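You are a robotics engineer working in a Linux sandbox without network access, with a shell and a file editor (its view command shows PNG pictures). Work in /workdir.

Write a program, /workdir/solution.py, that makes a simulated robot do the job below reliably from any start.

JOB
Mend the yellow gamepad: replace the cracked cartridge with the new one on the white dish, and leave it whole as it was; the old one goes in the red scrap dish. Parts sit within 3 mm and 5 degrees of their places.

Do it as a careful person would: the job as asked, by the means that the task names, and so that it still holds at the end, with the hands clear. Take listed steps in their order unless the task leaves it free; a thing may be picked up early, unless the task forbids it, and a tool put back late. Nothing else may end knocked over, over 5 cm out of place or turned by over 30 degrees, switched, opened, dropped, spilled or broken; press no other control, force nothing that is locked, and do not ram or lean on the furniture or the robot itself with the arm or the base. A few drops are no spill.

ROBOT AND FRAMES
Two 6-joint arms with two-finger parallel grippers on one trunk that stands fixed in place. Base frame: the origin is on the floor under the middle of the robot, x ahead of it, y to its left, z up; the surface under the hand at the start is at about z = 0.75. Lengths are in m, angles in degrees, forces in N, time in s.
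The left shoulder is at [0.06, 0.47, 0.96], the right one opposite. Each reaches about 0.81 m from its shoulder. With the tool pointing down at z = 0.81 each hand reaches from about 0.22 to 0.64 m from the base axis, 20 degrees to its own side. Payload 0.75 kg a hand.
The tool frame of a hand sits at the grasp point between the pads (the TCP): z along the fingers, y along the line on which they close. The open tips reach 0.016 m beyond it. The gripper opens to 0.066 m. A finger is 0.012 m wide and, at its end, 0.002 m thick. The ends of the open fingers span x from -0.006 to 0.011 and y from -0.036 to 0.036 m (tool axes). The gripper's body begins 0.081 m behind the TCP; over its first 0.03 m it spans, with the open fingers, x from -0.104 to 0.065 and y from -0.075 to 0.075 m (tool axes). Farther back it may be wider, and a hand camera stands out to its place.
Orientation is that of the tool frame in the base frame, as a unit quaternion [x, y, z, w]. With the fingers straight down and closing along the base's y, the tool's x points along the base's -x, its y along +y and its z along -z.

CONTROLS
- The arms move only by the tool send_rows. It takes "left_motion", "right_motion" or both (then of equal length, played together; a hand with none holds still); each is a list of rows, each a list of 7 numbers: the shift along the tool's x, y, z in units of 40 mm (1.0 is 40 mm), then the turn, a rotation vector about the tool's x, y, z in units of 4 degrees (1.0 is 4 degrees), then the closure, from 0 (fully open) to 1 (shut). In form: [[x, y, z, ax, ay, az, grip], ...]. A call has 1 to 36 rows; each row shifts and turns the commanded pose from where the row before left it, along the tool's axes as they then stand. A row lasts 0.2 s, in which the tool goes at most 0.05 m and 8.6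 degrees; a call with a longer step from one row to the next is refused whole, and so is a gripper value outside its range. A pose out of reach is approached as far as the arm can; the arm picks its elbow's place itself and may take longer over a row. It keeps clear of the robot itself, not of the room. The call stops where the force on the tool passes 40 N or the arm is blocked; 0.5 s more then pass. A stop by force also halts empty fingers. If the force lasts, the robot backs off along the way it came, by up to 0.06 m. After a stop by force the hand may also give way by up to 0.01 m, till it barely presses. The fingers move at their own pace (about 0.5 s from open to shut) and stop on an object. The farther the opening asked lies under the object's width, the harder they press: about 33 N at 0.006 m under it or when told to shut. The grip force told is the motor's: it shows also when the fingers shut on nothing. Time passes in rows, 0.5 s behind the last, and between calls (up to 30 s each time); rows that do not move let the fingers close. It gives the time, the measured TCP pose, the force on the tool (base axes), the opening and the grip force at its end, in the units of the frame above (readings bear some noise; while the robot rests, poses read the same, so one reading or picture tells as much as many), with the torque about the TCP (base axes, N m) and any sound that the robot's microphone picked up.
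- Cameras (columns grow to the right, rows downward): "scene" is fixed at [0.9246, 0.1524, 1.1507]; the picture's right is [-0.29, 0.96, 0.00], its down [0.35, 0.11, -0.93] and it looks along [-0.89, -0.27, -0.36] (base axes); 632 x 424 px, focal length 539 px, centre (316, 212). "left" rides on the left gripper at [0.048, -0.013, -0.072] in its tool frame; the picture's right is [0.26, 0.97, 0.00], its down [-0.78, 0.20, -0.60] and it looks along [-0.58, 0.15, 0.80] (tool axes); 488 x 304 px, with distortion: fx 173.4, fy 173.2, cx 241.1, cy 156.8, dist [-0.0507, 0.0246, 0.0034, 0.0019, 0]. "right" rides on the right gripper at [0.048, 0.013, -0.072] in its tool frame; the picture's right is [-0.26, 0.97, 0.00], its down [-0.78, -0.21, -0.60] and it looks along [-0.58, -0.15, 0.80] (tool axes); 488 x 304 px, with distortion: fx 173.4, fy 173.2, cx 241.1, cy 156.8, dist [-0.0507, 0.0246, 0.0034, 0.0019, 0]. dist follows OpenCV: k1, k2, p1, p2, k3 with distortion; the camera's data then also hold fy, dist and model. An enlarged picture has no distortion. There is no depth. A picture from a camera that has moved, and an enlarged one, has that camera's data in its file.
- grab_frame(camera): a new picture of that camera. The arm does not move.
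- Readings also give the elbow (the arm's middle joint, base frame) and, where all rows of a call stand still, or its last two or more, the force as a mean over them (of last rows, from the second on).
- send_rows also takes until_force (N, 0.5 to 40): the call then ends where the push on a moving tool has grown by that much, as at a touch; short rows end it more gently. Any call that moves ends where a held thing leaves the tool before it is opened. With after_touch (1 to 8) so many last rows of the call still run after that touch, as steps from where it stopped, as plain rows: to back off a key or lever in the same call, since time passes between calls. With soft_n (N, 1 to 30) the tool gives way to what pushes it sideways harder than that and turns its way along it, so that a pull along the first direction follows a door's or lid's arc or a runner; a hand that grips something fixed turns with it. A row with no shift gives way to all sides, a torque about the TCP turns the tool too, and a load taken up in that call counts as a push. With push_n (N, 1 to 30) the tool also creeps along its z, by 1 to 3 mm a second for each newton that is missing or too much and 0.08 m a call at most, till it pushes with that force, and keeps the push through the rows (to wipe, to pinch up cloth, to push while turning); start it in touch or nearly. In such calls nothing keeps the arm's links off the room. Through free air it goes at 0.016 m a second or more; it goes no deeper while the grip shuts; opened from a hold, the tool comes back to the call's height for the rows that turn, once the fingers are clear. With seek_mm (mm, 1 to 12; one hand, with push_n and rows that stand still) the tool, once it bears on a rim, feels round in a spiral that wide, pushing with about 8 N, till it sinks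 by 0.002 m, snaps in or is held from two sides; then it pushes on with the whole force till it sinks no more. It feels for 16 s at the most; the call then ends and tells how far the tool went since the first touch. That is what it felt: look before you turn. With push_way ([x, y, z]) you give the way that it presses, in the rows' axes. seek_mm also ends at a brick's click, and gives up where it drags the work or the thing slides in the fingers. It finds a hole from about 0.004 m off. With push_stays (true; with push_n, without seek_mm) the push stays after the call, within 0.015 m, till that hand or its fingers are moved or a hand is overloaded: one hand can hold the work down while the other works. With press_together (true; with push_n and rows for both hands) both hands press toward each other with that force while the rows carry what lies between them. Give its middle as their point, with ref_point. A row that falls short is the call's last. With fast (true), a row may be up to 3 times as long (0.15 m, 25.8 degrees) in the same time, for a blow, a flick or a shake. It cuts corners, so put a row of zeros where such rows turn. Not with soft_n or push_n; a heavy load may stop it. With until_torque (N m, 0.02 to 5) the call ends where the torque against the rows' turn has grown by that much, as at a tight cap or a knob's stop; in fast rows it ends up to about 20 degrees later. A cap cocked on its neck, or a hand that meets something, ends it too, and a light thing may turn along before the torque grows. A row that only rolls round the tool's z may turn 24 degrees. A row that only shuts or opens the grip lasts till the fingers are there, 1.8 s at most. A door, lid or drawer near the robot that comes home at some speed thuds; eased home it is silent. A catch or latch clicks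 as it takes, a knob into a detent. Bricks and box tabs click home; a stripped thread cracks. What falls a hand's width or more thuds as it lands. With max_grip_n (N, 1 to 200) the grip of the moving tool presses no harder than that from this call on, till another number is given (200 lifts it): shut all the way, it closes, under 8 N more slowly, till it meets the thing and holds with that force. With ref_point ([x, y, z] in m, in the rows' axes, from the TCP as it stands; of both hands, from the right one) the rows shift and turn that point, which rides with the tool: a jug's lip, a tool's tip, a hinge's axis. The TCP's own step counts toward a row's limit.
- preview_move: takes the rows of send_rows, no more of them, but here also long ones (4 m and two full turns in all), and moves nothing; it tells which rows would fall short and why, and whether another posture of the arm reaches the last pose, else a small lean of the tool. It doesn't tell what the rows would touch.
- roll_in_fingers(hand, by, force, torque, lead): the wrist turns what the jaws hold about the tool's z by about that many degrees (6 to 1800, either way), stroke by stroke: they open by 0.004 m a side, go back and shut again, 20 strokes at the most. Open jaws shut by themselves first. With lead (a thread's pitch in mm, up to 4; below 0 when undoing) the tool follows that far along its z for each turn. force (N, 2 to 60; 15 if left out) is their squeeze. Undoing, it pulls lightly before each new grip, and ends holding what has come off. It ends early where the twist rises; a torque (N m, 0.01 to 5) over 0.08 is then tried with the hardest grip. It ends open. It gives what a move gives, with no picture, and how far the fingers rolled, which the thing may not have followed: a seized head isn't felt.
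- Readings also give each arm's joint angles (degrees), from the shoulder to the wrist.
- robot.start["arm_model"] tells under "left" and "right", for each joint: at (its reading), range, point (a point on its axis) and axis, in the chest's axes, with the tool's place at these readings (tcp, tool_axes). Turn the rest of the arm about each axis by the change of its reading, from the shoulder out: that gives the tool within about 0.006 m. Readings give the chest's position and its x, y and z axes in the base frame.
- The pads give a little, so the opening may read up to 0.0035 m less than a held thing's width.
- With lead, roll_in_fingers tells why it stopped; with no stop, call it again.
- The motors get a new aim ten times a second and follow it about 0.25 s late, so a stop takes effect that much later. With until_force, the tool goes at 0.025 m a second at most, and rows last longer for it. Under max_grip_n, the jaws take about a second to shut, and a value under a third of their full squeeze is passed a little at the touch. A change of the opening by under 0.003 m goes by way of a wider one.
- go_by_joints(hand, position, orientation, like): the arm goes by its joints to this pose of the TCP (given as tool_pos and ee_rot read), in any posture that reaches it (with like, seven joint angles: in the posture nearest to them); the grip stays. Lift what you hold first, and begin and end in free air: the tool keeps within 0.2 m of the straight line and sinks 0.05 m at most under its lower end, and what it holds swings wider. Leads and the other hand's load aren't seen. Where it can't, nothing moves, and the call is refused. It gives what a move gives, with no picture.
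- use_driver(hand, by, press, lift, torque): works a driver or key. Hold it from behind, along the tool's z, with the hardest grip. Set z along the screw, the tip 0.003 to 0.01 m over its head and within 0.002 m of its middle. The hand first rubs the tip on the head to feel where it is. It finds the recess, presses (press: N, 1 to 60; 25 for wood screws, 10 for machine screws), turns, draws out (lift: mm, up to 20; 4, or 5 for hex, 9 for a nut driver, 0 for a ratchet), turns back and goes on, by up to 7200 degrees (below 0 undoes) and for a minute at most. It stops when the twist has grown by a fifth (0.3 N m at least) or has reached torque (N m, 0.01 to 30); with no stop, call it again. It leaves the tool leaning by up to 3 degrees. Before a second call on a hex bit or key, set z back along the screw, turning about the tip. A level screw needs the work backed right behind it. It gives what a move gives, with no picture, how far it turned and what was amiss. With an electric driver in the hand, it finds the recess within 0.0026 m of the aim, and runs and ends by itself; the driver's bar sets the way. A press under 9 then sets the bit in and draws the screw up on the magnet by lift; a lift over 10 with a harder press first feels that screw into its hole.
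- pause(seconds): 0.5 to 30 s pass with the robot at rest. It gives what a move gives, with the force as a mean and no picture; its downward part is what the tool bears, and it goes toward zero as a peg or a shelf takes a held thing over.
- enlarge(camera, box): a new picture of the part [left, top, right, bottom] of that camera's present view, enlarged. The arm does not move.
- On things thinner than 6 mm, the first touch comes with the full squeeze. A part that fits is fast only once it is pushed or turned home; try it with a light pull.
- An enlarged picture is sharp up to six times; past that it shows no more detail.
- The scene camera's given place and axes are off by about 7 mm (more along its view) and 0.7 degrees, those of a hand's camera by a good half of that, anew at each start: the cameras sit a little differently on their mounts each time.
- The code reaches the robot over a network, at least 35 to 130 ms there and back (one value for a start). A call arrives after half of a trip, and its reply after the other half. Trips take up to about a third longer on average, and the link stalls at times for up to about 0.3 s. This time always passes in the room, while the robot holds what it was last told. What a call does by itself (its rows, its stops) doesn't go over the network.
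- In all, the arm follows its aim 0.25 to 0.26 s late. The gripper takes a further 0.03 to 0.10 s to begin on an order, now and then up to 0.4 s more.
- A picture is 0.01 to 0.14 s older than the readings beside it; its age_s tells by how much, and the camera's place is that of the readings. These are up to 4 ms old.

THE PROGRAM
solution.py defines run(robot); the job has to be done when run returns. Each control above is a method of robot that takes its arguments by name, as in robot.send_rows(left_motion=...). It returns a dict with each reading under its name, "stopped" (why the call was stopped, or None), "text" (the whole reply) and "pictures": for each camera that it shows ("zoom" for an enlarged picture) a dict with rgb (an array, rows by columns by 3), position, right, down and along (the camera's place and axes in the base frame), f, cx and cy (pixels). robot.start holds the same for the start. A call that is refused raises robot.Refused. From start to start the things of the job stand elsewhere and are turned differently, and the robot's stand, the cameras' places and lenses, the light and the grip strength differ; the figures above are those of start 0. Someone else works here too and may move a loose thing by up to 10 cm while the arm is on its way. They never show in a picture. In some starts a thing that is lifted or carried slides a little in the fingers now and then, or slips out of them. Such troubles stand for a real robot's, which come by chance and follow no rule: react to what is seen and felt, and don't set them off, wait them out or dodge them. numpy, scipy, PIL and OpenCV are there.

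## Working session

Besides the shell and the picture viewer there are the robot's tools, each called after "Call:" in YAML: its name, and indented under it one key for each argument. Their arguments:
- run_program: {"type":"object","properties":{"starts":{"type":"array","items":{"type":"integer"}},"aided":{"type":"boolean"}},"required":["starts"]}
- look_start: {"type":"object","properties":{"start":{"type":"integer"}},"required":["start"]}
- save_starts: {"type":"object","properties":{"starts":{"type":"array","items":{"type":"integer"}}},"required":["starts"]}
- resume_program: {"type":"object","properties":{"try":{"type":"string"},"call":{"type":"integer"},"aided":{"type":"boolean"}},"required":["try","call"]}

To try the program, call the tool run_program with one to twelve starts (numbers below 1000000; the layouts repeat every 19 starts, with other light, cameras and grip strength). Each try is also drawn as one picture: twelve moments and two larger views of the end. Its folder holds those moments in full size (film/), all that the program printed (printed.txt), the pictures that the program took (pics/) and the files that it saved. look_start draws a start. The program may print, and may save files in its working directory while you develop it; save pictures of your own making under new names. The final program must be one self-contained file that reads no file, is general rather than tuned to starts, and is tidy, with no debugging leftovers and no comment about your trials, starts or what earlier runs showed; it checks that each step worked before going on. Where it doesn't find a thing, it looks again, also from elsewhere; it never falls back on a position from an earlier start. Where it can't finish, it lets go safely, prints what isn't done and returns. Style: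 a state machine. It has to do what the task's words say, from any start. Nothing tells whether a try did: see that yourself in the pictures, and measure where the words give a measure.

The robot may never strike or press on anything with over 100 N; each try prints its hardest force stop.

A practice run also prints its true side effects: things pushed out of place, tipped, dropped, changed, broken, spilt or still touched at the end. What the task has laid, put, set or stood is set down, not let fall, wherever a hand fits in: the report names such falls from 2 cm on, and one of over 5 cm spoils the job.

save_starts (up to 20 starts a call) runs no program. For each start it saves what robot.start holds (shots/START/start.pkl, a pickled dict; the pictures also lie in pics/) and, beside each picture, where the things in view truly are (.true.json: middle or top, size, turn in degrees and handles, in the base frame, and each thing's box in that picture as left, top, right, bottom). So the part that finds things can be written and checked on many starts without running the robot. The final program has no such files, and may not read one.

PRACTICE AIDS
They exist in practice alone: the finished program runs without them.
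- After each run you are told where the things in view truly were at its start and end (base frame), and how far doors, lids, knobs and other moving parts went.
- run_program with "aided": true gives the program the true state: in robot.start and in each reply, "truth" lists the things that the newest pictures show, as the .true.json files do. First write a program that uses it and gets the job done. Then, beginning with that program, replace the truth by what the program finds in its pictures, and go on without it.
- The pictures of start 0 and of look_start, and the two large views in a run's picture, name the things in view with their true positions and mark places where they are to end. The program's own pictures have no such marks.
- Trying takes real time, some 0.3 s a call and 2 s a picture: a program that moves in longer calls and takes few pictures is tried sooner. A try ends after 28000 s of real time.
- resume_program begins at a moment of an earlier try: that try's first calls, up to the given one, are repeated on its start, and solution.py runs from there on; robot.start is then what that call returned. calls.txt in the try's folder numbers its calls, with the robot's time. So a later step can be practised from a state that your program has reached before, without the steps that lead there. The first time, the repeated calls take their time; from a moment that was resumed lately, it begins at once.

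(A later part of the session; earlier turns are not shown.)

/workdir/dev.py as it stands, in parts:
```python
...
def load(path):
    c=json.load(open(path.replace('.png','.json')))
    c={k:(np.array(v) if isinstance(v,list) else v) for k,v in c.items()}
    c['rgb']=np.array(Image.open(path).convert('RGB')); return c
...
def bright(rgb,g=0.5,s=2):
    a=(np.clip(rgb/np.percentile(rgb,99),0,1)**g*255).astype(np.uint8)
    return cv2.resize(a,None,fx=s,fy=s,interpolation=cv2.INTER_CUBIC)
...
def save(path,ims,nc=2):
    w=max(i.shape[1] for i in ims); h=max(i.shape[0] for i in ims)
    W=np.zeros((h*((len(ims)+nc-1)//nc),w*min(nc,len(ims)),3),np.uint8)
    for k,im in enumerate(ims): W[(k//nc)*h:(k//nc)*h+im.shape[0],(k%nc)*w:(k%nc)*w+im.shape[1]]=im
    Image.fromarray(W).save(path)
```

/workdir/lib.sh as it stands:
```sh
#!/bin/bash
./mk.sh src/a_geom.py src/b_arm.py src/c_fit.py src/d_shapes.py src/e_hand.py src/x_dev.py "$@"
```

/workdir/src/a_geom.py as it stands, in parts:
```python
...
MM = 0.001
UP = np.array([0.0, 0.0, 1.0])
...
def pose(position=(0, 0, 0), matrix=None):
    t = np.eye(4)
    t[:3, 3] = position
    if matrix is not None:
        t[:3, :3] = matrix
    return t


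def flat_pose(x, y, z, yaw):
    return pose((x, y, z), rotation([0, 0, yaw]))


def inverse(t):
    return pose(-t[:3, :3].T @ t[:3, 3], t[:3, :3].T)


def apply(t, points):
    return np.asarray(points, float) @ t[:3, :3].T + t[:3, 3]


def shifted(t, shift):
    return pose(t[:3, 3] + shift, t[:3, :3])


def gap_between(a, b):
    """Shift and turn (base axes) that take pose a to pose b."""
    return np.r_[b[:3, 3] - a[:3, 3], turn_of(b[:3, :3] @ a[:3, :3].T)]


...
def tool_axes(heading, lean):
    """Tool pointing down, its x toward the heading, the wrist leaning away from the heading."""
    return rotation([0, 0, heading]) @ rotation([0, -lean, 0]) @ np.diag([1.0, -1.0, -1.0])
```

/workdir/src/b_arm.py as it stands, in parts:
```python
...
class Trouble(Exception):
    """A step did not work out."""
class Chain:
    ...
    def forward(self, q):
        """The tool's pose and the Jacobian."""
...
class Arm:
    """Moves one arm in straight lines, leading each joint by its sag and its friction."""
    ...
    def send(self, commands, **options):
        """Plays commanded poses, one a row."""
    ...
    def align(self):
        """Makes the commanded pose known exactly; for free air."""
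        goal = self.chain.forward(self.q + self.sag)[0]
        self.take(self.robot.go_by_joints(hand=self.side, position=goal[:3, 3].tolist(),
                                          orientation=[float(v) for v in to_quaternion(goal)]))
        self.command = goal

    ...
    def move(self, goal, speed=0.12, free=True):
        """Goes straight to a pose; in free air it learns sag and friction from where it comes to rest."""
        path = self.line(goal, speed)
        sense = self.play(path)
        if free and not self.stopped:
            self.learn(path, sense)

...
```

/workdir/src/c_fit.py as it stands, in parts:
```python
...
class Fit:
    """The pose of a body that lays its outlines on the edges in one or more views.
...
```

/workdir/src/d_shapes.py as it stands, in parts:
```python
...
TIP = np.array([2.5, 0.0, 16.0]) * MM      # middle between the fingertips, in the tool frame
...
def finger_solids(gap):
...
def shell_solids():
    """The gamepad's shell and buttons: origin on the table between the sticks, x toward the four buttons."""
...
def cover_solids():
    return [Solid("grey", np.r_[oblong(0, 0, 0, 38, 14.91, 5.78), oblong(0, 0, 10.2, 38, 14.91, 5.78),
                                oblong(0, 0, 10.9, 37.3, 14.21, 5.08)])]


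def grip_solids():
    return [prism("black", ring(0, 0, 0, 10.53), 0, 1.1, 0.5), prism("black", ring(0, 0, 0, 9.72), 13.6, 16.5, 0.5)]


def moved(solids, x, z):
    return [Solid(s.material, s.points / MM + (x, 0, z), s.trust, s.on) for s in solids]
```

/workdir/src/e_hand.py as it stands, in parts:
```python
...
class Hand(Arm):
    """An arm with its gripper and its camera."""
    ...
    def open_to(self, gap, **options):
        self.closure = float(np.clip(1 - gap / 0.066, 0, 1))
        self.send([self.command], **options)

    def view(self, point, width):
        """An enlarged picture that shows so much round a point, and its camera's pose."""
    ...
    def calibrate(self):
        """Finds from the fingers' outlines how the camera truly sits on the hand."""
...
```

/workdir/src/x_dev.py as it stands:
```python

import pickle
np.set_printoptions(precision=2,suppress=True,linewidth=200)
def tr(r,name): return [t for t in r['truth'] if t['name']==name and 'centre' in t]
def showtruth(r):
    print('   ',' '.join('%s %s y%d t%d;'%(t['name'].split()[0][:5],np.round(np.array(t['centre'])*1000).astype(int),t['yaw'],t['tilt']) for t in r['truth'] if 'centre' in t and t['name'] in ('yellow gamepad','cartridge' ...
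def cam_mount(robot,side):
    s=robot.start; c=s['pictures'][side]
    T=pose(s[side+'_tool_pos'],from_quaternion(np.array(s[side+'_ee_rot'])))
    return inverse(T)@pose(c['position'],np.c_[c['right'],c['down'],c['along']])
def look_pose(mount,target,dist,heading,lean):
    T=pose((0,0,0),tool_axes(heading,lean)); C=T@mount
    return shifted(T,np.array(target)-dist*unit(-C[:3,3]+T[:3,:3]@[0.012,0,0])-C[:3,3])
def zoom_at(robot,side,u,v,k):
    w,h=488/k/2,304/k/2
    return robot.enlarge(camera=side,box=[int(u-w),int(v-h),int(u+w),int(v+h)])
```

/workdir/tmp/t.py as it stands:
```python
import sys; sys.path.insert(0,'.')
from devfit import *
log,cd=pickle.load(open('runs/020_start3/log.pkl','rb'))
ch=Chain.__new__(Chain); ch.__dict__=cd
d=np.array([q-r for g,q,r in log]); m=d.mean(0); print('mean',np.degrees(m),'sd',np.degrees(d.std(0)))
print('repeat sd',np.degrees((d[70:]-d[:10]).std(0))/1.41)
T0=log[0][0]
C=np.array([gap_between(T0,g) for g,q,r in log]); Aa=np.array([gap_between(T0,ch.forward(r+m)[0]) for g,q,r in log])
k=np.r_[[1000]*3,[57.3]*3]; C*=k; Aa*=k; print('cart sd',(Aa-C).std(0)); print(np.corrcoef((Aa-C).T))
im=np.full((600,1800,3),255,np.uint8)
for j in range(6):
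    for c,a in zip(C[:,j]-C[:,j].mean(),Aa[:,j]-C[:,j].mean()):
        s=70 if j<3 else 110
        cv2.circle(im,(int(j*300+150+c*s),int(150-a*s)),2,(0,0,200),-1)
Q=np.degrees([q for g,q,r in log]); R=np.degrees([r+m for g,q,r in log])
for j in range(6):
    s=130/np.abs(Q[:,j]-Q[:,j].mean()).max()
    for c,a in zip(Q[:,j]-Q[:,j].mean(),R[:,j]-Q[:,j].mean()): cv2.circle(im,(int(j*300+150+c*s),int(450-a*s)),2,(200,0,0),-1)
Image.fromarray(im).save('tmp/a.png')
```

View /workdir/tmp/a.png

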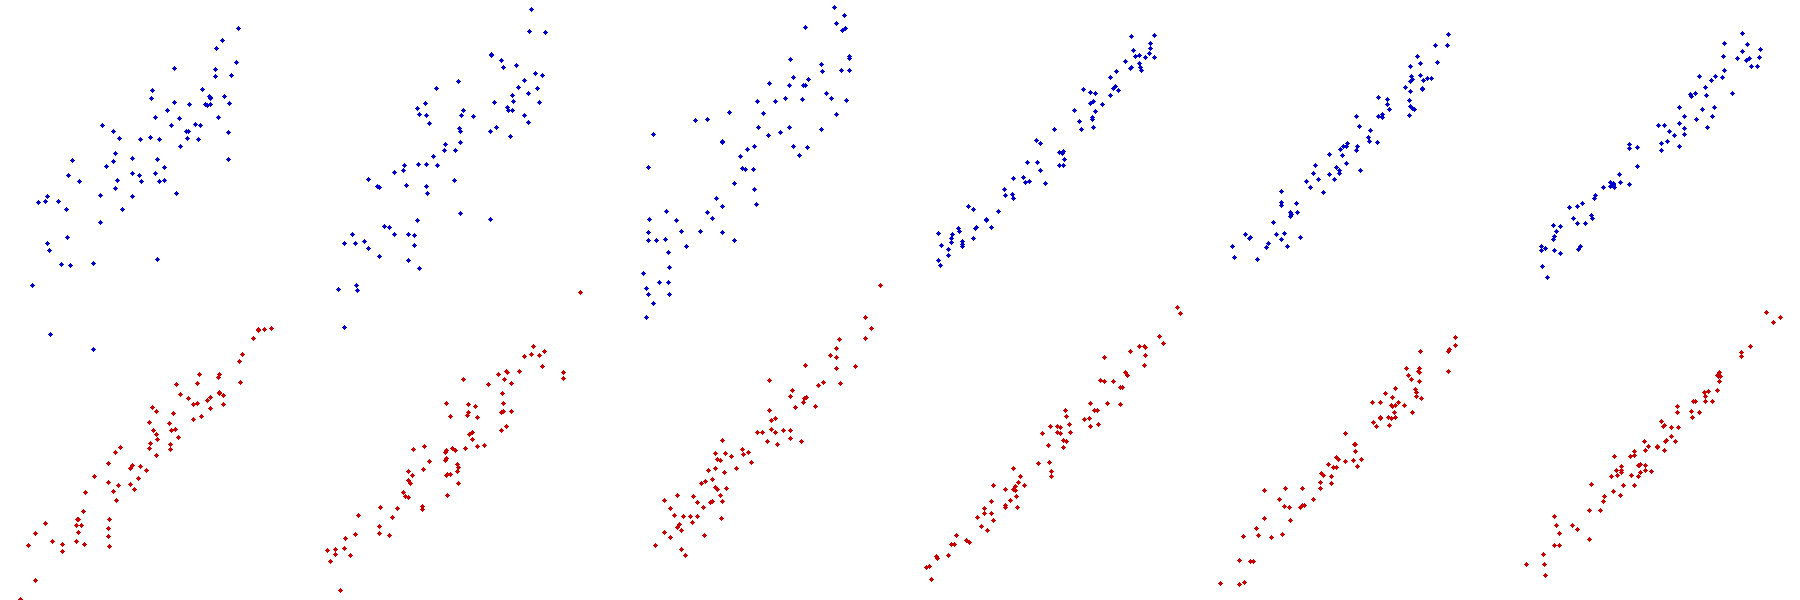

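```bash
cd /workdir && cat >> tmp/t.py <<'EOF'
E=Aa-C
print(np.sort(np.linalg.norm(E[:,:3],axis=1)).round(1)); print(np.sort(np.linalg.norm(E[:,3:],axis=1)).round(2))
for i in range(10): print(E[i],E[70+i])
print('lag corr',[round(np.corrcoef(E[:-1,j],E[1:,j])[0,1],2) for j in range(6)])
# regress on step from the previous goal
X=np.c_[C[1:],C[:-1],np.ones(79)]; B=np.linalg.lstsq(X,E[1:],rcond=None)[0]; print((E[1:]-X@B).std(0)); print(B)
EOF
python tmp/t.py | tail -45
```

```text
mean [ 0.12 -0.1  -0.07  0.13  0.2   0.2 ] sd [0.1  0.13 0.18 0.17 0.18 0.23]
repeat sd [0.09 0.09 0.14 0.12 0.13 0.17]
cart sd [0.64 0.59 0.59 0.12 0.13 0.13]
[[ 1.    0.14  0.33 -0.09 -0.22  0.05]
 [ 0.14  1.    0.12  0.07 -0.01 -0.09]
 [ 0.33  0.12  1.    0.34 -0.22  0.12]
 [-0.09  0.07  0.34  1.   -0.14  0.03]
 [-0.22 -0.01 -0.22 -0.14  1.   -0.33]
 [ 0.05 -0.09  0.12  0.03 -0.33  1.  ]]
[0.2 0.2 0.3 0.4 0.4 0.4 0.4 0.4 0.5 0.5 0.5 0.6 0.6 0.6 0.6 0.6 0.6 0.6 0.6 0.6 0.6 0.6 0.7 0.7 0.7 0.7 0.7 0.8 0.8 0.8 0.8 0.8 0.8 0.8 0.8 0.9 0.9 0.9 0.9 0.9 0.9 0.9 0.9 0.9 1.  1.  1.  1.  1.
 1.  1.  1.  1.1 1.1 1.1 1.1 1.1 1.1 1.1 1.1 1.2 1.2 1.2 1.2 1.2 1.2 1.3 1.3 1.3 1.4 1.5 1.5 1.6 1.6 1.7 1.7 1.8 2.1 2.4 2.4]
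[0.03 0.04 0.05 0.06 0.08 0.09 0.09 0.1  0.1  0.1  0.11 0.12 0.12 0.12 0.12 0.12 0.13 0.13 0.13 0.14 0.14 0.14 0.15 0.16 0.16 0.16 0.16 0.17 0.17 0.18 0.18 0.18 0.18 0.19 0.19 0.19 0.2  0.2  0.2
 0.2  0.2  0.21 0.21 0.21 0.21 0.21 0.22 0.22 0.22 0.23 0.24 0.24 0.24 0.24 0.25 0.25 0.25 0.25 0.26 0.26 0.27 0.27 0.27 0.27 0.28 0.29 0.31 0.31 0.31 0.32 0.32 0.33 0.33 0.34 0.34 0.34 0.34 0.36
 0.37 0.39]
[-0.44  0.47  1.19  0.   -0.23  0.21] [-0.64 -0.4   0.27  0.25 -0.1   0.05]
[-0.25 -0.31 -0.02  0.04 -0.16  0.07] [-1.67 -1.58 -0.62 -0.04  0.07  0.11]
[-0.21  0.17 -0.57 -0.11  0.15 -0.1 ] [-0.12 -1.02  0.42  0.15  0.04 -0.04]
[-0.81  0.13 -0.91 -0.08  0.05 -0.17] [-2.04 -0.19 -0.49 -0.03  0.22 -0.12]
[-0.58  1.06 -0.29  0.05  0.03 -0.01] [ 0.02 -0.55 -0.08  0.01  0.02 -0.01]
[ 0.33  0.94 -0.72 -0.19  0.06  0.03] [ 0.8  -1.25 -0.3   0.04 -0.09  0.07]
[-0.09 -0.07 -0.72 -0.11  0.25  0.01] [ 0.13 -0.57  0.58  0.07 -0.06  0.02]
[-0.41 -0.99 -0.41  0.01  0.24 -0.24] [ 0.39 -0.61  0.51  0.29  0.14 -0.02]
[ 0.12 -0.11  0.13 -0.07 -0.11  0.08] [ 0.79 -0.33  0.95 -0.05 -0.1  -0.04]
[ 0.05 -0.24 -1.08 -0.06 -0.19  0.19] [-0.34  0.73 -0.26  0.11  0.12  0.06]
lag corr [np.float64(0.3), np.float64(0.49), np.float64(0.19), np.float64(0.08), np.float64(0.0), np.float64(0.2)]
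[0.53 0.56 0.51 0.11 0.13 0.12]
[[-0.08 -0.01 -0.05 -0.02  0.02 -0.  ]
 [ 0.14  0.1   0.2  -0.   -0.01 -0.01]
 [ 0.17  0.02  0.14  0.01 -0.01 -0.02]
 [ 0.16  0.04 -0.16  0.    0.02  0.02]
 [ 0.04  0.04 -0.04  0.04  0.01 -0.03]
 [-0.23  0.02  0.1   0.05  0.02 -0.06]
 [ 0.03 -0.01 -0.02  0.01 -0.01  0.  ]
 [-0.01  0.17  0.1   0.03  0.   -0.03]
 [ 0.17  0.09  0.16  0.02  0.   -0.02]
 [ 0.21 -0.    0.06 -0.02  0.01 -0.01]
 [-0.43 -0.19 -0.06 -0.01  0.03 -0.02]
 [-0.21 -0.08 -0.1  -0.06 -0.   -0.02]
 [-1.54 -0.57 -0.66 -0.03  0.02 -0.02]]
```

```bash
cd /workdir && cat >> src/x_dev.py <<'EOF'
DEVLOG=[]
_take=Arm.take
def _take2(self,reply):
    _take(self,reply)
    if hasattr(self,'command') and not self.stopped:
        DEVLOG.append((self.side,self.q.copy(),self.command.copy(),self.force.copy(),np.array(reply[self.side+'_torque'])))
    self.reply=reply
Arm.take=_take2
def grasp_pose(frame,point,heading,lean):
    T=frame@pose(np.array(point)*MM,tool_axes(heading,lean)); return T@pose(-TIP)
def tip_in(frame,a): return apply(inverse(frame),apply(a.pose,TIP))*1000
EOF
cat > tmp/e4.py <<'EOF'
def run(robot):
    heard=[]; shots=[]
    try: body(robot,heard,shots)
    finally: pickle.dump((shots,DEVLOG),open('log.pkl','wb'))
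def body(robot,heard,shots):
    A={h:Hand(robot,h,heard) for h in ('right','left')}
    for a in A.values(): a.align()
    A['left'].move(pose([0.25,0.35,1.0],tool_axes(np.pi,0)),0.2)
    a=A['right']
    t=tr(robot.start,'stick cover')[0]; st=dict(pad=flat_pose(*t['centre'][:2],0.75,np.radians(t['yaw'])))
    parts=dict(shell=shell_solids(),cover=moved(cover_solids(),0,26.5),g1=moved(grip_solids(),22,37.5),g2=moved(grip_solids(),-22,37.5))
    lean=np.radians(15); H=np.pi
    a.move(grasp_pose(st['pad'],(150,0,100),H,lean),0.2)
    f=a.calibrate(); print('calib',f.share,(apply(f.pose,TIP)-TIP)*1000)
    a.move(grasp_pose(st['pad'],(0,0,90),H,lean),0.2)
    def shot(tag,point,width):
        v,c=a.view(point,width); shots.append(dict(tag=tag,view=v,cam=c,tool=c@inverse(a.mount),gap=a.gap,pad=st['pad'],truth=a.reply.get('truth'))); return v,c
    def look(reach=0.003,tag='look'):
        pad=st['pad']; v,c=shot(tag,apply(pad,(0,0.006,0.03)),0.19)
        f=Fit([(v,c,sum(parts.values(),[]),[],[(finger_solids(a.gap),c@inverse(a.mount))])],pad,[.01]*3+[.03]*3,reach=reach,pivot=(0,0,.03)); st['pad']=shots[-1]['pad']=f.pose; return f
    look(0.02); look()
    def say(tag,p=None):
        print(tag,'t',a.reply['time_s'],'tip',tip_in(st['pad'],a),'F',a.force,'gap',a.gap,heard); heard.clear()
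    def reach(p,tol):
        for k in range(6):
            a.move(grasp_pose(st['pad'],p,H,lean),0.06)
            if k==0: look()
            e=tip_in(st['pad'],a)-p
            if np.abs(e).max()<tol: break
        say('reach %d'%k)
    def rest(): a.send([a.chain.forward(a.q+a.sag)[0]])
    def take(name,x,z,width,park):
        a.open_to((width+12)*MM)
        reach((x,0,62),3); reach((x,0,z),0.7); shot(name+' before',apply(st['pad'],(x*MM,0,z*MM)),0.09)
        a.open_to(0.0); say('closed'); showtruth(robot.grab_frame(camera='scene'))
        p0=a.pose
        for dz in (2,4,6,8,11,15):
            a.move(shifted(p0,st['pad'][:3,2]*dz*MM),0.02,free=False); say('lift %d'%dz)
        showtruth(robot.grab_frame(camera='scene'))
        parts.pop(name,None)
        a.move(shifted(p0,UP*0.04),0.06); shot(name+' held over pad',apply(a.pose,TIP),0.09)
        a.move(grasp_pose(st['pad'],(*park,z-base[name]+30),H,lean),0.15); shot(name+' held',apply(a.pose,TIP),0.09)
        a.move(grasp_pose(st['pad'],(*park,z-base[name]-5),H,lean),0.03,free=False); say('down'); rest()
        a.open_to((width+10)*MM); say('open'); P=apply(a.pose,TIP)
        a.move(shifted(a.pose,UP*0.03),0.06); shot(name+' table',P,0.09); showtruth(robot.grab_frame(camera='scene'))
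        a.move(shifted(a.pose,UP*0.04),0.1); a.open_to(0.066)
        a.move(grasp_pose(st['pad'],(0,0,75),H,lean),0.15); look(0.008,name+' off'); shot(name+' off',apply(st['pad'],(0,0,0.03)),0.10)
    base=dict(g1=37.5,g2=37.5,cover=26.5,cart=19)
    take('g1',22,48.5,20,(110,20))
    take('g2',-22,48.5,20,(110,-30))
    def tour(tag):
        for hd,ln,d in [(90,10,0.15),(180,-15,0.15),(180,40,0.15),(135,-15,0.15)]:
            a.move(look_pose(a.mount,apply(st['pad'],(0,0,0.03)),d,np.radians(hd),np.radians(ln)),0.2)
            look(0.008,tag); shot(tag,apply(st['pad'],(0,0,0.03)),0.10)
        a.move(grasp_pose(st['pad'],(0,0,85),H,lean),0.15); look(0.008)
    tour('tour cover')
    take('cover',0,30.5,30,(170,0))
    tour('tour carts')
    take('cart',22,29.8,22,(110,70))
    tour('tour socket')
EOF
./lib.sh tmp/e4.py
```

```text
646 solution.py
```

Call:
run_program:
  starts: [3]
  aided: true

```text
start 3: the program crashed; ended at 220 s after 187 calls; force stops 1, the hardest at 50 N; side effects: none; picture: runs/021_start3/film.png
truly, at the start (base frame, m): yellow gamepad middle [0.328, -0.185, 0.765], turned -92.0 degrees; cartridge middle [0.44, -0.024, 0.764], turned -166.0 degrees; stick cover middle [0.333, -0.185, 0.781], turned -92.0 degrees; thumb grip middle [0.334, -0.163, 0.796], turned -92.0 degrees; thumb grip middle [0.333, -0.207, 0.796], turned -92.0 degrees; red scrap dish top [0.323, -0.026, 0.754], turned -81.0 degrees; red scrap dish middle [0.323, -0.026, 0.758], turned -81.0 degrees; white dish middle [0.448, -0.188, 0.754], turned -90.0 degrees; iron's power key middle [0.578, -0.334, 0.772], slid to -0.0 (shut 0.0, open 0.002); service card middle [0.519, -0.225, 0.79], turned -90.0 degrees; cordless soldering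 iron middle [0.578, -0.333, 0.762], turned -90.0 degrees; soldering tray middle [0.615, -0.34, 0.757], turned -90.0 degrees; kitchen scale middle [0.66, -0.08, 0.759], turned -90.0 degrees; green circuit board middle [0.642, -0.39, 0.756], turned -90.0 degrees
truly, at the end (base frame, m): yellow gamepad middle [0.324, -0.346, 0.774], turned -89.0 degrees; cartridge middle [0.33, -0.327, 0.796], turned -89.0 degrees; cartridge middle [0.44, -0.024, 0.764], turned -166.0 degrees; stick cover middle [0.33, -0.349, 0.791], turned -89.0 degrees; thumb grip middle [0.303, -0.289, 0.758], turned -90.0 degrees; thumb grip middle [0.348, -0.291, 0.759], turned -90.0 degrees; cracked cartridge middle [0.33, -0.371, 0.789], turned -89.0 degrees; red scrap dish top [0.323, -0.026, 0.754], turned -81.0 degrees; white dish middle [0.448, -0.188, 0.754], turned -90.0 degrees; red scrap dish middle [0.323, -0.026, 0.758], turned -81.0 degrees; service card middle [0.519, -0.225, 0.79], turned -90.0 degrees; cordless soldering iron middle [0.578, -0.333, 0.762], turned -90.0 degrees; iron's power key middle [0.578, -0.334, 0.772], slid to -0.0 (shut 0.0, open 0.002); soldering tray middle [0.615, -0.34, 0.757], turned -90.0 degrees; kitchen scale middle [0.66, -0.08, 0.759], turned -90.0 degrees; green circuit board middle [0.642, -0.39, 0.756], turned -90.0 degrees
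truly, parts that move: iron's power key slides from 0 (shut) to 2 (open) mm: -0 at the start, -0 to -0 on the way, -0 at the end
 [440 -24 764] y-166 t0; stick [ 333 -187  794] y-90 t0; thumb [ 302 -288  758] y-90 t0; thumb [ 351 -291  758] y-91 t0; crack [ 333 -208  796] y-90 t0;
down t 133.0 tip [163.29   8.19  39.24] F [-0.9 -0.8  6.9] gap 0.0289 []
open t 135.4 tip [163.06   8.83  39.81] F [-0.5  0.9  2. ] gap 0.04 []
    yello [ 329 -344  775] y-92 t10; cartr [ 335 -326  796] y-92 t10; cartr [440 -24 764] y-166 t0; stick [ 335 -347  791] y-92 t10; thumb [ 303 -289  758] y-90 t0; thumb [ 353 -292  759] y-91 t4; crack [ 334 -369  789] y-92 t10;
reach 0 t 164.5 tip [22.16 -0.36 62.48] F [-1.8  0.1 -1. ] gap 0.034 []
reach 5 t 174.2 tip [22.02  1.01 29.88] F [ 0.2  1.7 -1.3] gap 0.034 []
closed t 175.4 tip [22.03  0.91 29.88] F [ 0.8  1.2 -2. ] gap 0.0 []
    yello [ 329 -344  775] y-92 t10; cartr [ 335 -326  796] y-92 t10; cartr [440 -24 764] y-166 t0; stick [ 335 -347  791] y-92 t10; thumb [ 303 -289  758] y-90 t0; thumb [ 353 -292  759] y-91 t4; crack [ 334 -369  789] y-92 t10;
lift 2 t 177.0 tip [21.22  1.67 33.19] F [ 0.8  1.  -0.7] gap 0.0 []
lift 4 t 178.4 tip [22.07  0.5  34.4 ] F [-0.3 -0.3 -0.6] gap 0.0 []
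lift 6 t 180.0 tip [21.71  2.1  36.74] F [ 1.7  0.5 -0.3] gap 0.0 []
lift 8 t 181.5 tip [22.4   1.14 38.56] F [ 0.2  0.3 -0.8] gap 0.0 []
lift 11 t 183.0 tip [22.01  1.19 42.17] F [ 0.3  1.4 -0.8] gap 0.0 []
lift 15 t 184.4 tip [22.41  0.66 45.48] F [ 0.3 -0.8  0. ] gap 0.0 []
    yello [ 329 -344  775] y-92 t10; cartr [ 335 -326  796] y-92 t10; cartr [440 -24 764] y-166 t0; stick [ 335 -347  791] y-92 t10; thumb [ 303 -289  758] y-90 t0; thumb [ 353 -292  759] y-91 t4; crack [ 334 -369  789] y-92 t10;
down t 191.6 tip [110.89  69.28   5.93] F [ 0.1  0.1 -0.3] gap 0.0 []
open t 193.6 tip [110.56  69.5    6.15] F [ 1.9  0.8 -2. ] gap 0.0318 []
    yello [ 324 -346  774] y-89 t9; cartr [ 330 -327  796] y-89 t9; cartr [440 -24 764] y-166 t0; stick [ 330 -349  791] y-89 t9; thumb [ 303 -289  758] y-90 t0; thumb [ 348 -291  759] y-90 t1; crack [ 330 -371  789] y-89 t9;
Traceback (most recent call last):
  File "solution.py", line 590, in run
    finally: pickle.dump((shots,DEVLOG),open('log.pkl','wb'))
             ~~~~~~~~~~~^^^^^^^^^^^^^^^^^^^^^^^^^^^^^^^^^^^^^
_pickle.PicklingError: Can't pickle <class '<run_path>.View'>: import of module '<run_path>' failed
```

```bash
cd /workdir && cat runs/021_start3/printed.txt | sed 's/  */ /g'
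```

```text
calib 0.9781818181818182 [1.62 4.11 0.79]
reach 0 t 18.1 tip [22.29 0.18 59.29] F [-0.5 -0.4 -1. ] gap 0.0318 []
reach 5 t 27.3 tip [22.44 0.98 49. ] F [-1.3 1.1 -1.6] gap 0.0318 []
closed t 28.6 tip [22.27 0.83 49.01] F [-0.8 -1.4 -0.6] gap 0.0178 []
 yello [ 328 -185 765] y-91 t0; cartr [440 -24 764] y-166 t0; stick [ 334 -185 781] y-91 t0; thumb [ 334 -163 796] y-91 t0; thumb [ 333 -207 796] y-91 t0;
lift 2 t 30.2 tip [22.18 0.2 49.62] F [ 2.2 1.9 -1.2] gap 0.0178 []
lift 4 t 31.6 tip [21.51 1.82 54.4 ] F [0.5 0.8 0. ] gap 0.0178 ['pop']
lift 6 t 33.1 tip [22.38 1.86 55.51] F [ 2. 1.6 -0.7] gap 0.0178 []
lift 8 t 34.5 tip [21.88 1.65 57.1 ] F [ 1.6 0.8 -0.6] gap 0.0178 []
lift 11 t 36.0 tip [20.79 2.26 61.88] F [1.8 1.5 0.6] gap 0.0178 []
lift 15 t 37.5 tip [22.02 0.05 64.27] F [-0.4 0.2 -0.4] gap 0.0178 []
 yello [ 328 -185 765] y-90 t0; cartr [440 -24 764] y-166 t0; stick [ 333 -185 781] y-90 t0; thumb [ 334 -163 796] y-90 t0; thumb [ 332 -207 811] y-91 t0; crack [ 334 -207 783] y-90 t0;
down t 44.4 tip [108.67 21.06 11.76] F [-4.1 -2.6 13.6] gap 0.0178 []
open t 46.6 tip [109.02 21.18 11.67] F [ 0.8 1.2 -0.8] gap 0.0296 []
 yello [ 328 -185 765] y-90 t0; cartr [440 -24 764] y-166 t0; stick [ 333 -185 781] y-90 t0; thumb [ 334 -163 796] y-90 t0; thumb [ 351 -291 758] y-91 t0; crack [ 334 -207 783] y-90 t0;
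reach 0 t 57.1 tip [-21.91 1.05 61.39] F [ 0.5 -0.2 -0.3] gap 0.0314 []
reach 2 t 62.2 tip [-21.85 -0.17 47.97] F [ 1.3 0.8 -0.2] gap 0.0314 []
closed t 63.4 tip [-21.63 -0.18 47.97] F [-1.3 -1.7 -0.5] gap 0.0178 []
 yello [ 328 -185 765] y-90 t0; cartr [440 -24 764] y-166 t0; stick [ 333 -185 781] y-90 t0; thumb [ 333 -163 796] y-90 t0; thumb [ 351 -291 758] y-91 t0; crack [ 334 -207 783] y-90 t0;
lift 2 t 65.0 tip [-21.66 0.49 50.09] F [-1.4 0. -0.6] gap 0.0178 ['pop']
lift 4 t 66.5 tip [-21.9 0.56 52.34] F [ 0.7 0.9 -0.9] gap 0.0178 []
lift 6 t 67.9 tip [-22.23 -0.08 53.2 ] F [ 1.3 1.3 -0.3] gap 0.0178 []
lift 8 t 69.4 tip [-21.89 0.34 55.46] F [ 0.3 -0.3 -1.6] gap 0.0178 []
lift 11 t 70.8 tip [-20.82 -0.34 58.17] F [ 0.4 -0.5 -1.6] gap 0.0178 []
lift 15 t 72.5 tip [-21.97 0.37 62.57] F [-0.2 0.5 -1. ] gap 0.0178 []
 yello [ 328 -186 765] y-90 t0; cartr [ 334 -164 783] y-90 t0; cartr [440 -24 764] y-166 t0; stick [ 333 -186 781] y-90 t0; thumb [ 334 -164 810] y-90 t0; thumb [ 351 -291 758] y-91 t0; crack [ 334 -207 783] y-90 t0;
down t 79.8 tip [108.08 -28.36 11.75] F [-4.2 -3.2 14.2] gap 0.0178 []
open t 81.7 tip [108.45 -27.21 12.24] F [ 0.2 0.3 -1.3] gap 0.0296 []
 yello [ 328 -186 765] y-90 t0; cartr [440 -24 764] y-166 t0; stick [ 333 -186 781] y-90 t0; thumb [ 302 -288 758] y-90 t0; thumb [ 351 -291 758] y-91 t0;
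reach 0 t 110.6 tip [-0.2 -0.57 61.81] F [-0.9 -0.7 -1.9] gap 0.0414 []
reach 2 t 115.8 tip [-0.56 -0.34 30.55] F [-0.1 0.9 -1.3] gap 0.0414 []
closed t 117.1 tip [-0.45 -0.45 30.64] F [-0.9 -0.2 -1.1] gap 0.0289 []
 yello [ 327 -186 765] y-90 t0; cartr [ 333 -164 783] y-90 t0; cartr [440 -24 764] y-166 t0; stick [ 333 -186 781] y-90 t0; thumb [ 302 -288 758] y-90 t0; thumb [ 351 -291 758] y-91 t0; crack [ 333 -207 783] y-90 t0;
lift 2 t 118.7 tip [-1.39 -0.53 31.38] F [ 1.9 1.9 -0.8] gap 0.0289 []
lift 4 t 120.1 tip [ 1.01 -2.26 31.56] F [ 1. 0.2 -0.6] gap 0.0289 []
lift 6 t 121.8 tip [ 0.83 -1.76 33.57] F [ 0.8 0.6 -3.4] gap 0.0289 []
lift 8 t 123.5 tip [-1.11 -0.47 38.06] F [ 2.8 1.5 -3.2] gap 0.0289 []
lift 11 t 125.0 tip [ 1.5 -1.61 38.65] F [ 0.8 0.5 -3.3] gap 0.0289 []
lift 15 t 126.7 tip [-0.12 0.1 43.32] F [ 2.5 1.2 -3.4] gap 0.0289 []
 yello [ 328 -187 777] y-90 t0; cartr [ 334 -165 796] y-90 t0; cartr [440 -24 764] y-166 t0; stick [ 333 -187 794] y-90 t0; thumb [ 302 -288 758] y-90 t0; thumb [ 351 -291 758] y-91 t0; crack [ 333 -208 796] y-90 t0;
down t 133.0 tip [163.29 8.19 39.24] F [-0.9 -0.8 6.9] gap 0.0289 []
open t 135.4 tip [163.06 8.83 39.81] F [-0.5 0.9 2. ] gap 0.04 []
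 yello [ 329 -344 775] y-92 t10; cartr [ 335 -326 796] y-92 t10; cartr [440 -24 764] y-166 t0; stick [ 335 -347 791] y-92 t10; thumb [ 303 -289 758] y-90 t0; thumb [ 353 -292 759] y-91 t4; crack [ 334 -369 789] y-92 t10;
reach 0 t 164.5 tip [22.16 -0.36 62.48] F [-1.8 0.1 -1. ] gap 0.034 []
reach 5 t 174.2 tip [22.02 1.01 29.88] F [ 0.2 1.7 -1.3] gap 0.034 []
closed t 175.4 tip [22.03 0.91 29.88] F [ 0.8 1.2 -2. ] gap 0.0 []
 yello [ 329 -344 775] y-92 t10; cartr [ 335 -326 796] y-92 t10; cartr [440 -24 764] y-166 t0; stick [ 335 -347 791] y-92 t10; thumb [ 303 -289 758] y-90 t0; thumb [ 353 -292 759] y-91 t4; crack [ 334 -369 789] y-92 t10;
lift 2 t 177.0 tip [21.22 1.67 33.19] F [ 0.8 1. -0.7] gap 0.0 []
lift 4 t 178.4 tip [22.07 0.5 34.4 ] F [-0.3 -0.3 -0.6] gap 0.0 []
lift 6 t 180.0 tip [21.71 2.1 36.74] F [ 1.7 0.5 -0.3] gap 0.0 []
lift 8 t 181.5 tip [22.4 1.14 38.56] F [ 0.2 0.3 -0.8] gap 0.0 []
lift 11 t 183.0 tip [22.01 1.19 42.17] F [ 0.3 1.4 -0.8] gap 0.0 []
lift 15 t 184.4 tip [22.41 0.66 45.48] F [ 0.3 -0.8 0. ] gap 0.0 []
 yello [ 329 -344 775] y-92 t10; cartr [ 335 -326 796] y-92 t10; cartr [440 -24 764] y-166 t0; stick [ 335 -347 791] y-92 t10; thumb [ 303 -289 758] y-90 t0; thumb [ 353 -292 759] y-91 t4; crack [ 334 -369 789] y-92 t10;
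down t 191.6 tip [110.89 69.28 5.93] F [ 0.1 0.1 -0.3] gap 0.0 []
open t 193.6 tip [110.56 69.5 6.15] F [ 1.9 0.8 -2. ] gap 0.0318 []
 yello [ 324 -346 774] y-89 t9; cartr [ 330 -327 796] y-89 t9; cartr [440 -24 764] y-166 t0; stick [ 330 -349 791] y-89 t9; thumb [ 303 -289 758] y-90 t0; thumb [ 348 -291 759] y-90 t1; crack [ 330 -371 789] y-89 t9;
Traceback (most recent call last):
 File "solution.py", line 590, in run
 finally: pickle.dump((shots,DEVLOG),open('log.pkl','wb'))
 ~~~~~~~~~~~^^^^^^^^^^^^^^^^^^^^^^^^^^^^^^^^^^^^^
_pickle.PicklingError: Can't pickle <class '<run_path>.View'>: import of module '<run_path>' failed
```

```bash
cd /workdir && python - <<'EOF'
s=open('tmp/e4.py').read()
s=s.replace("shots.append(dict(tag=tag,view=v,cam=c,","shots.append(dict(tag=tag,view={k:x for k,x in v.__dict__.items() if k!='looks'}|dict(rgb=v.rgb.astype(np.uint8)),cam=c,")
s=s.replace("""    A['left'].move(pose([0.25,0.35,1.0],tool_axes(np.pi,0)),0.2)
""","")
s=s.replace("""    a.move(grasp_pose(st['pad'],(0,0,90),H,lean),0.2)
    def shot""","""    b=A['left']; hp=st['pad']; HH=np.radians(25); HL=np.radians(40); spot=np.array([-43,-24,26.5])+[3.8*np.cos(HH),3.8*np.sin(HH),3.2]
    b.move(grasp_pose(hp,spot+(-30,0,110),HH,HL),0.2); f=b.calibrate(); print('calib',f.share)
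    for h,rc in ((50,0.02),(14,0.004)):
        b.move(grasp_pose(hp,spot+(0,0,h),HH,HL),0.1)
        v,c=b.view(apply(hp,(0,0.006,0.03)),0.19)
        for r in (rc,0.003): f=Fit([(v,c,sum(parts.values(),[]),[],[(finger_solids(b.gap),c@inverse(b.mount))])],hp,[.01]*3+[.03]*3,reach=r,pivot=(0,0,.03)); hp=f.pose
        print('holder sees',f.share,gap_between(st['pad'],hp)[:3]*1000)
    b.open_to(0.0)
    for d in (0,-3,-6):
        b.move(grasp_pose(hp,spot+(0,0,d),HH,HL),0.03,free=False); print('hold',d,tip_in(hp,b)-spot,b.force)
    a.move(grasp_pose(st['pad'],(0,0,90),H,lean),0.2)
    def shot""")
s=s.replace("'gap',a.gap,heard); heard.clear()","'holder',a.reply['left_contact_force'],'gap',a.gap,heard,a.stopped or ''); heard.clear()")
s=s.replace("""        for dz in (2,4,6,8,11,15):
            a.move(shifted(p0,st['pad'][:3,2]*dz*MM),0.02,free=False); say('lift %d'%dz)
""","""        for dz in (1.5,3,4.5,6,8,10,12,15):
            a.move(shifted(p0,st['pad'][:3,2]*dz*MM),0.02,free=False); pop='pop' in heard; say('lift %.1f'%dz)
            if pop: break
        else: raise Trouble('no pop')
        a.move(shifted(p0,st['pad'][:3,2]*15*MM),0.02,free=False); say('up')
""")
s=s.replace("z-base[name]-5)","z-base[name]-2)")
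s=s.replace("""    tour('tour cover')
""","").replace("""    tour('tour carts')
""","").replace("""    tour('tour socket')
""","""    b.move(shifted(b.pose,UP*0.03),0.06,free=False); b.move(pose([0.25,0.3,1.0],tool_axes(-np.pi/2,0)),0.2)
    tour('tour socket')
""")
open('tmp/e4.py','w').write(s)
EOF
./lib.sh tmp/e4.py
```

```text
657 solution.py
```

Call:
run_program:
  starts: [3]
  aided: true

```text
start 3: the program crashed; ended at 143 s after 126 calls; force stops 0; side effects: gp unit worn is still touched; picture: runs/022_start3/film.png
truly, at the start (base frame, m): yellow gamepad middle [0.328, -0.185, 0.765], turned -92.0 degrees; cartridge middle [0.44, -0.024, 0.764], turned -166.0 degrees; stick cover middle [0.333, -0.185, 0.781], turned -92.0 degrees; thumb grip middle [0.334, -0.163, 0.796], turned -92.0 degrees; thumb grip middle [0.333, -0.207, 0.796], turned -92.0 degrees; red scrap dish top [0.323, -0.026, 0.754], turned -81.0 degrees; red scrap dish middle [0.323, -0.026, 0.758], turned -81.0 degrees; white dish middle [0.448, -0.188, 0.754], turned -90.0 degrees; iron's power key middle [0.578, -0.334, 0.772], slid to -0.0 (shut 0.0, open 0.002); service card middle [0.519, -0.225, 0.79], turned -90.0 degrees; cordless soldering iron middle [0.578, -0.333, 0.762], turned -90.0 degrees; soldering tray middle [0.615, -0.34, 0.757], turned -90.0 degrees; kitchen scale middle [0.66, -0.08, 0.759], turned -90.0 degrees; green circuit board middle [0.642, -0.39, 0.756], turned -90.0 degrees
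truly, at the end (base frame, m): yellow gamepad middle [0.324, -0.187, 0.765], turned -92.0 degrees; cartridge middle [0.33, -0.166, 0.783], turned -92.0 degrees; cartridge middle [0.44, -0.024, 0.764], turned -166.0 degrees; stick cover middle [0.325, -0.352, 0.755], turned -93.0 degrees; thumb grip middle [0.298, -0.289, 0.758], turned -92.0 degrees; thumb grip middle [0.354, -0.291, 0.758], turned -91.0 degrees; cracked cartridge middle [0.331, -0.208, 0.798], turned -92.0 degrees; red scrap dish top [0.323, -0.026, 0.754], turned -81.0 degrees; red scrap dish middle [0.323, -0.026, 0.758], turned -81.0 degrees; white dish middle [0.448, -0.188, 0.754], turned -90.0 degrees; service card middle [0.519, -0.225, 0.79], turned -90.0 degrees; cordless soldering iron middle [0.578, -0.333, 0.762], turned -90.0 degrees; iron's power key middle [0.578, -0.334, 0.772], slid to -0.0 (shut 0.0, open 0.002); soldering tray middle [0.615, -0.34, 0.757], turned -90.0 degrees; kitchen scale middle [0.66, -0.08, 0.759], turned -90.0 degrees; green circuit board middle [0.642, -0.39, 0.756], turned -90.0 degrees
truly, parts that move: iron's power key slides from 0 (shut) to 2 (open) mm: -0 at the start, -0 to -0 on the way, -0 at the end
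[440 -24 764] y-166 t0; stick [ 331 -186  796] y-92 t0; thumb [ 298 -289  758] y-92 t0; thumb [ 354 -291  758] y-91 t0; crack [ 329 -208  783] y-92 t0;
down t 114.1 tip [170.23   1.24   4.41] F [-3.7 -1.7  6.7] holder [0.3, 0.5, -0.2] gap 0.0289 [] 
open t 116.0 tip [170.57   1.24   4.43] F [-1.   0.9 -1.7] holder [-0.1, -0.4, -0.6] gap 0.04 [] 
    yello [ 325 -186  765] y-92 t0; cartr [ 331 -165  783] y-92 t0; cartr [440 -24 764] y-166 t0; stick [ 325 -352  755] y-93 t0; thumb [ 298 -289  758] y-92 t0; thumb [ 354 -291  758] y-91 t0; crack [ 329 -208  783] y-92 t0;
reach 0 t 126.8 tip [21.05 -0.93 61.37] F [-0.4  0.  -1. ] holder [-0.4, -0.5, 0.8] gap 0.034 [] 
reach 0 t 128.8 tip [21.45  0.35 29.35] F [-1.1  0.1  0.3] holder [-0.2, -0.2, -0.7] gap 0.034 [] 
closed t 130.2 tip [21.32  0.56 29.44] F [-1.4 -0.3  0.5] holder [0.9, 0.5, -0.2] gap 0.0207 [] 
    yello [ 325 -186  765] y-92 t0; cartr [ 331 -165  783] y-92 t0; cartr [440 -24 764] y-166 t0; stick [ 325 -352  755] y-93 t0; thumb [ 298 -289  758] y-92 t0; thumb [ 354 -291  758] y-91 t0; crack [ 330 -208  783] y-92 t0;
lift 1.5 t 131.8 tip [21.54  0.51 29.85] F [-0.9 -0.2 -2.1] holder [-0.1, -0.2, 0.0] gap 0.0207 [] 
lift 3.0 t 133.2 tip [21.78 -0.03 31.33] F [-0.2 -0.7 -0.9] holder [-0.3, -0.1, -0.2] gap 0.0207 [] 
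lift 4.5 t 134.7 tip [22.43 -0.69 32.46] F [-0.5  0.1 -1.8] holder [0.3, 0.5, 0.4] gap 0.0207 [] 
lift 6.0 t 136.3 tip [21.12  0.74 34.37] F [-0.3  1.3 -2. ] holder [-0.4, 0.3, 0.1] gap 0.0207 [] 
lift 8.0 t 137.7 tip [22.96 -0.99 35.05] F [-1.4 -0.5  0.1] holder [-0.2, 0.2, -0.1] gap 0.0207 [] 
lift 10.0 t 139.4 tip [20.57  2.07 38.7 ] F [ 3.1  2.  -1.3] holder [0.1, -0.1, 0.6] gap 0.0207 [] 
lift 12.0 t 140.8 tip [21.92  0.17 39.16] F [-0.4  0.5 -1.9] holder [-0.2, -0.2, -0.1] gap 0.0207 [] 
lift 15.0 t 142.5 tip [20.84  1.45 44.12] F [ 1.   0.5 -1.8] holder [0.2, 0.9, -0.4] gap 0.0207 [] 
Traceback (most recent call last):
  File "solution.py", line 589, in run
    try: body(robot,heard,shots)
         ~~~~^^^^^^^^^^^^^^^^^^^
  File "solution.py", line 655, in body
    take('cart',22,29.8,22,(110,70))
    ~~~~^^^^^^^^^^^^^^^^^^^^^^^^^^^^
  File "solution.py", line 635, in take
    else: raise Trouble('no pop')
          ^^^^^^^^^^^^^^^^^^^^^^^
<run_path>.Trouble: no pop
```

```bash
cd /workdir && cat runs/022_start3/printed.txt | sed 's/  */ /g' | grep -v yello | head -50
```

```text
calib 0.9672727272727273 [1.63 4.11 0.79]
calib 0.7374517374517374
holder sees 0.819132455460883 [0.78 0.94 3.06]
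holder sees 0.7994087837837837 [4.32 3.24 2.97]
hold 0 [-1.15 -4.11 6.51] [ 1.2 -4. -1.7]
hold -3 [-1.12 -3.53 3.71] [ 2.6 -3.5 -1.5]
hold -6 [-0.26 -3.56 1.48] [ 1.3 -5.6 1.3]
reach 0 t 33.8 tip [20.79 0.78 60.31] F [ 1.9 0.8 -1.1] holder [1.9, -3.9, 0.1] gap 0.0318 [] 
reach 0 t 35.5 tip [21.91 -0.09 48.35] F [-2.5 -1. -1.1] holder [1.4, -4.3, -0.3] gap 0.0318 [] 
closed t 36.9 tip [22.05 -0.41 48.55] F [-1.3 -1.5 0.4] holder [0.6, -4.2, 0.3] gap 0.0178 ['pop'] 
lift 1.5 t 38.5 tip [22.04 -0.32 49.25] F [ 1.4 2.5 -2.8] holder [1.0, -4.5, 0.1] gap 0.0178 ['snap'] 
lift 3.0 t 40.0 tip [22.7 -1.86 49.56] F [ 0. 1. -1.6] holder [1.5, -3.2, -0.6] gap 0.0178 [] 
lift 4.5 t 41.5 tip [22.8 -2.26 50.36] F [ 0. 0.8 -2.8] holder [1.7, -2.7, 0.2] gap 0.0178 [] 
lift 6.0 t 43.1 tip [22.27 0.92 55.94] F [ 0.6 0. -0.3] holder [0.3, -2.1, -0.8] gap 0.0178 ['pop'] 
up t 44.8 tip [21.21 0.84 65.28] F [ 0. -0.4 0.8] holder [0.7, -1.7, -0.6] gap 0.0178 [] 
down t 51.5 tip [108.63 23.42 11.61] F [0.3 0.1 5.5] holder [0.7, -1.9, -0.3] gap 0.0178 [] 
open t 53.4 tip [108.35 23.94 11.89] F [-0.5 -0.5 -0.7] holder [0.8, -1.8, 0.5] gap 0.0296 [] 
reach 0 t 63.9 tip [-22.61 1.82 62.26] F [ 2.1 2.6 -1.2] holder [0.0, -1.2, 0.9] gap 0.0314 [] 
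reach 0 t 65.8 tip [-21.45 -0.2 47.88] F [-0.8 -0.2 -1. ] holder [0.3, -0.8, 0.8] gap 0.0314 [] 
closed t 67.3 tip [-21.37 -0.07 47.96] F [-1.9 0. 0.2] holder [-0.3, -0.9, 0.2] gap 0.0178 [] 
lift 1.5 t 68.9 tip [-21.71 0.41 49.57] F [-0.4 0.1 -0.5] holder [0.8, -0.8, -0.1] gap 0.0178 ['pop'] 
up t 71.0 tip [-20.71 -0.14 62.75] F [-2.1 -1.6 -1.8] holder [-0.7, -0.1, -0.5] gap 0.0178 [] 
down t 78.2 tip [109.83 -28.96 12.02] F [-3. -1.5 5.6] holder [0.0, 1.1, -0.3] gap 0.0178 [] 
open t 80.4 tip [109.25 -28.41 12.25] F [-1. 0.6 -0.6] holder [0.9, -0.5, -0.4] gap 0.0296 [] 
reach 0 t 90.6 tip [-0.75 -0.21 61.94] F [-0.5 -0.7 -0.8] holder [-0.1, -0.2, -0.6] gap 0.0414 [] 
reach 4 t 98.7 tip [ 0.64 -0.68 29.94] F [ 0.3 0.4 -2.1] holder [-0.5, -0.6, 0.0] gap 0.0414 [] 
closed t 99.9 tip [ 0.12 -1.03 30.14] F [ 1. 0.1 -0.3] holder [-0.3, 1.1, 0.9] gap 0.0289 [] 
lift 1.5 t 101.5 tip [ 0.71 -1.55 30.32] F [ 1.7 1.2 -0.3] holder [-0.6, 0.1, 2.3] gap 0.0289 [] 
lift 3.0 t 103.0 tip [ 1.95 -3.65 30.57] F [ 0.3 -0.1 -0.8] holder [0.0, -0.6, 0.8] gap 0.0289 [] 
lift 4.5 t 104.8 tip [-0.73 -0.52 33.56] F [ 1.6 1.2 -2.2] holder [-0.3, 0.1, 0.4] gap 0.0289 ['pop'] 
up t 106.6 tip [ 0.03 -0.83 44.72] F [ 2.6 1.4 -0.7] holder [-0.4, 0.1, 0.2] gap 0.0289 [] 
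down t 114.1 tip [170.23 1.24 4.41] F [-3.7 -1.7 6.7] holder [0.3, 0.5, -0.2] gap 0.0289 [] 
open t 116.0 tip [170.57 1.24 4.43] F [-1. 0.9 -1.7] holder [-0.1, -0.4, -0.6] gap 0.04 [] 
reach 0 t 126.8 tip [21.05 -0.93 61.37] F [-0.4 0. -1. ] holder [-0.4, -0.5, 0.8] gap 0.034 [] 
reach 0 t 128.8 tip [21.45 0.35 29.35] F [-1.1 0.1 0.3] holder [-0.2, -0.2, -0.7] gap 0.034 [] 
closed t 130.2 tip [21.32 0.56 29.44] F [-1.4 -0.3 0.5] holder [0.9, 0.5, -0.2] gap 0.0207 [] 
lift 1.5 t 131.8 tip [21.54 0.51 29.85] F [-0.9 -0.2 -2.1] holder [-0.1, -0.2, 0.0] gap 0.0207 [] 
lift 3.0 t 133.2 tip [21.78 -0.03 31.33] F [-0.2 -0.7 -0.9] holder [-0.3, -0.1, -0.2] gap 0.0207 [] 
lift 4.5 t 134.7 tip [22.43 -0.69 32.46] F [-0.5 0.1 -1.8] holder [0.3, 0.5, 0.4] gap 0.0207 [] 
lift 6.0 t 136.3 tip [21.12 0.74 34.37] F [-0.3 1.3 -2. ] holder [-0.4, 0.3, 0.1] gap 0.0207 [] 
lift 8.0 t 137.7 tip [22.96 -0.99 35.05] F [-1.4 -0.5 0.1] holder [-0.2, 0.2, -0.1] gap 0.0207 [] 
lift 10.0 t 139.4 tip [20.57 2.07 38.7 ] F [ 3.1 2. -1.3] holder [0.1, -0.1, 0.6] gap 0.0207 [] 
lift 12.0 t 140.8 tip [21.92 0.17 39.16] F [-0.4 0.5 -1.9] holder [-0.2, -0.2, -0.1] gap 0.0207 [] 
lift 15.0 t 142.5 tip [20.84 1.45 44.12] F [ 1. 0.5 -1.8] holder [0.2, 0.9, -0.4] gap 0.0207 [] 
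Traceback (most recent call last):
 File "solution.py", line 589, in run
```

```bash
cd /workdir && ls runs/022_start3/pics | grep zoom.png | wc -l; python - <<'EOF'
from devfit import *
shots,dl=pickle.load(open('runs/022_start3/log.pkl','rb'))
ims=[]
fs=sorted(glob.glob('runs/022_start3/pics/*zoom.png'))
for f in fs[2:6]: ims.append(bright(np.array(Image.open(f).convert('RGB')),0.6,1))
for i,s in enumerate(shots):
    if s['tag']!='look':
        im=bright(s['view']['rgb'],0.6,1); cv2.putText(im,'%d %s'%(i,s['tag']),(2,12),0,0.45,(0,160,0),1); ims.append(im)
print(len(ims)); save('tmp/a.png',ims,4)
EOF
```

```text
35
23
```

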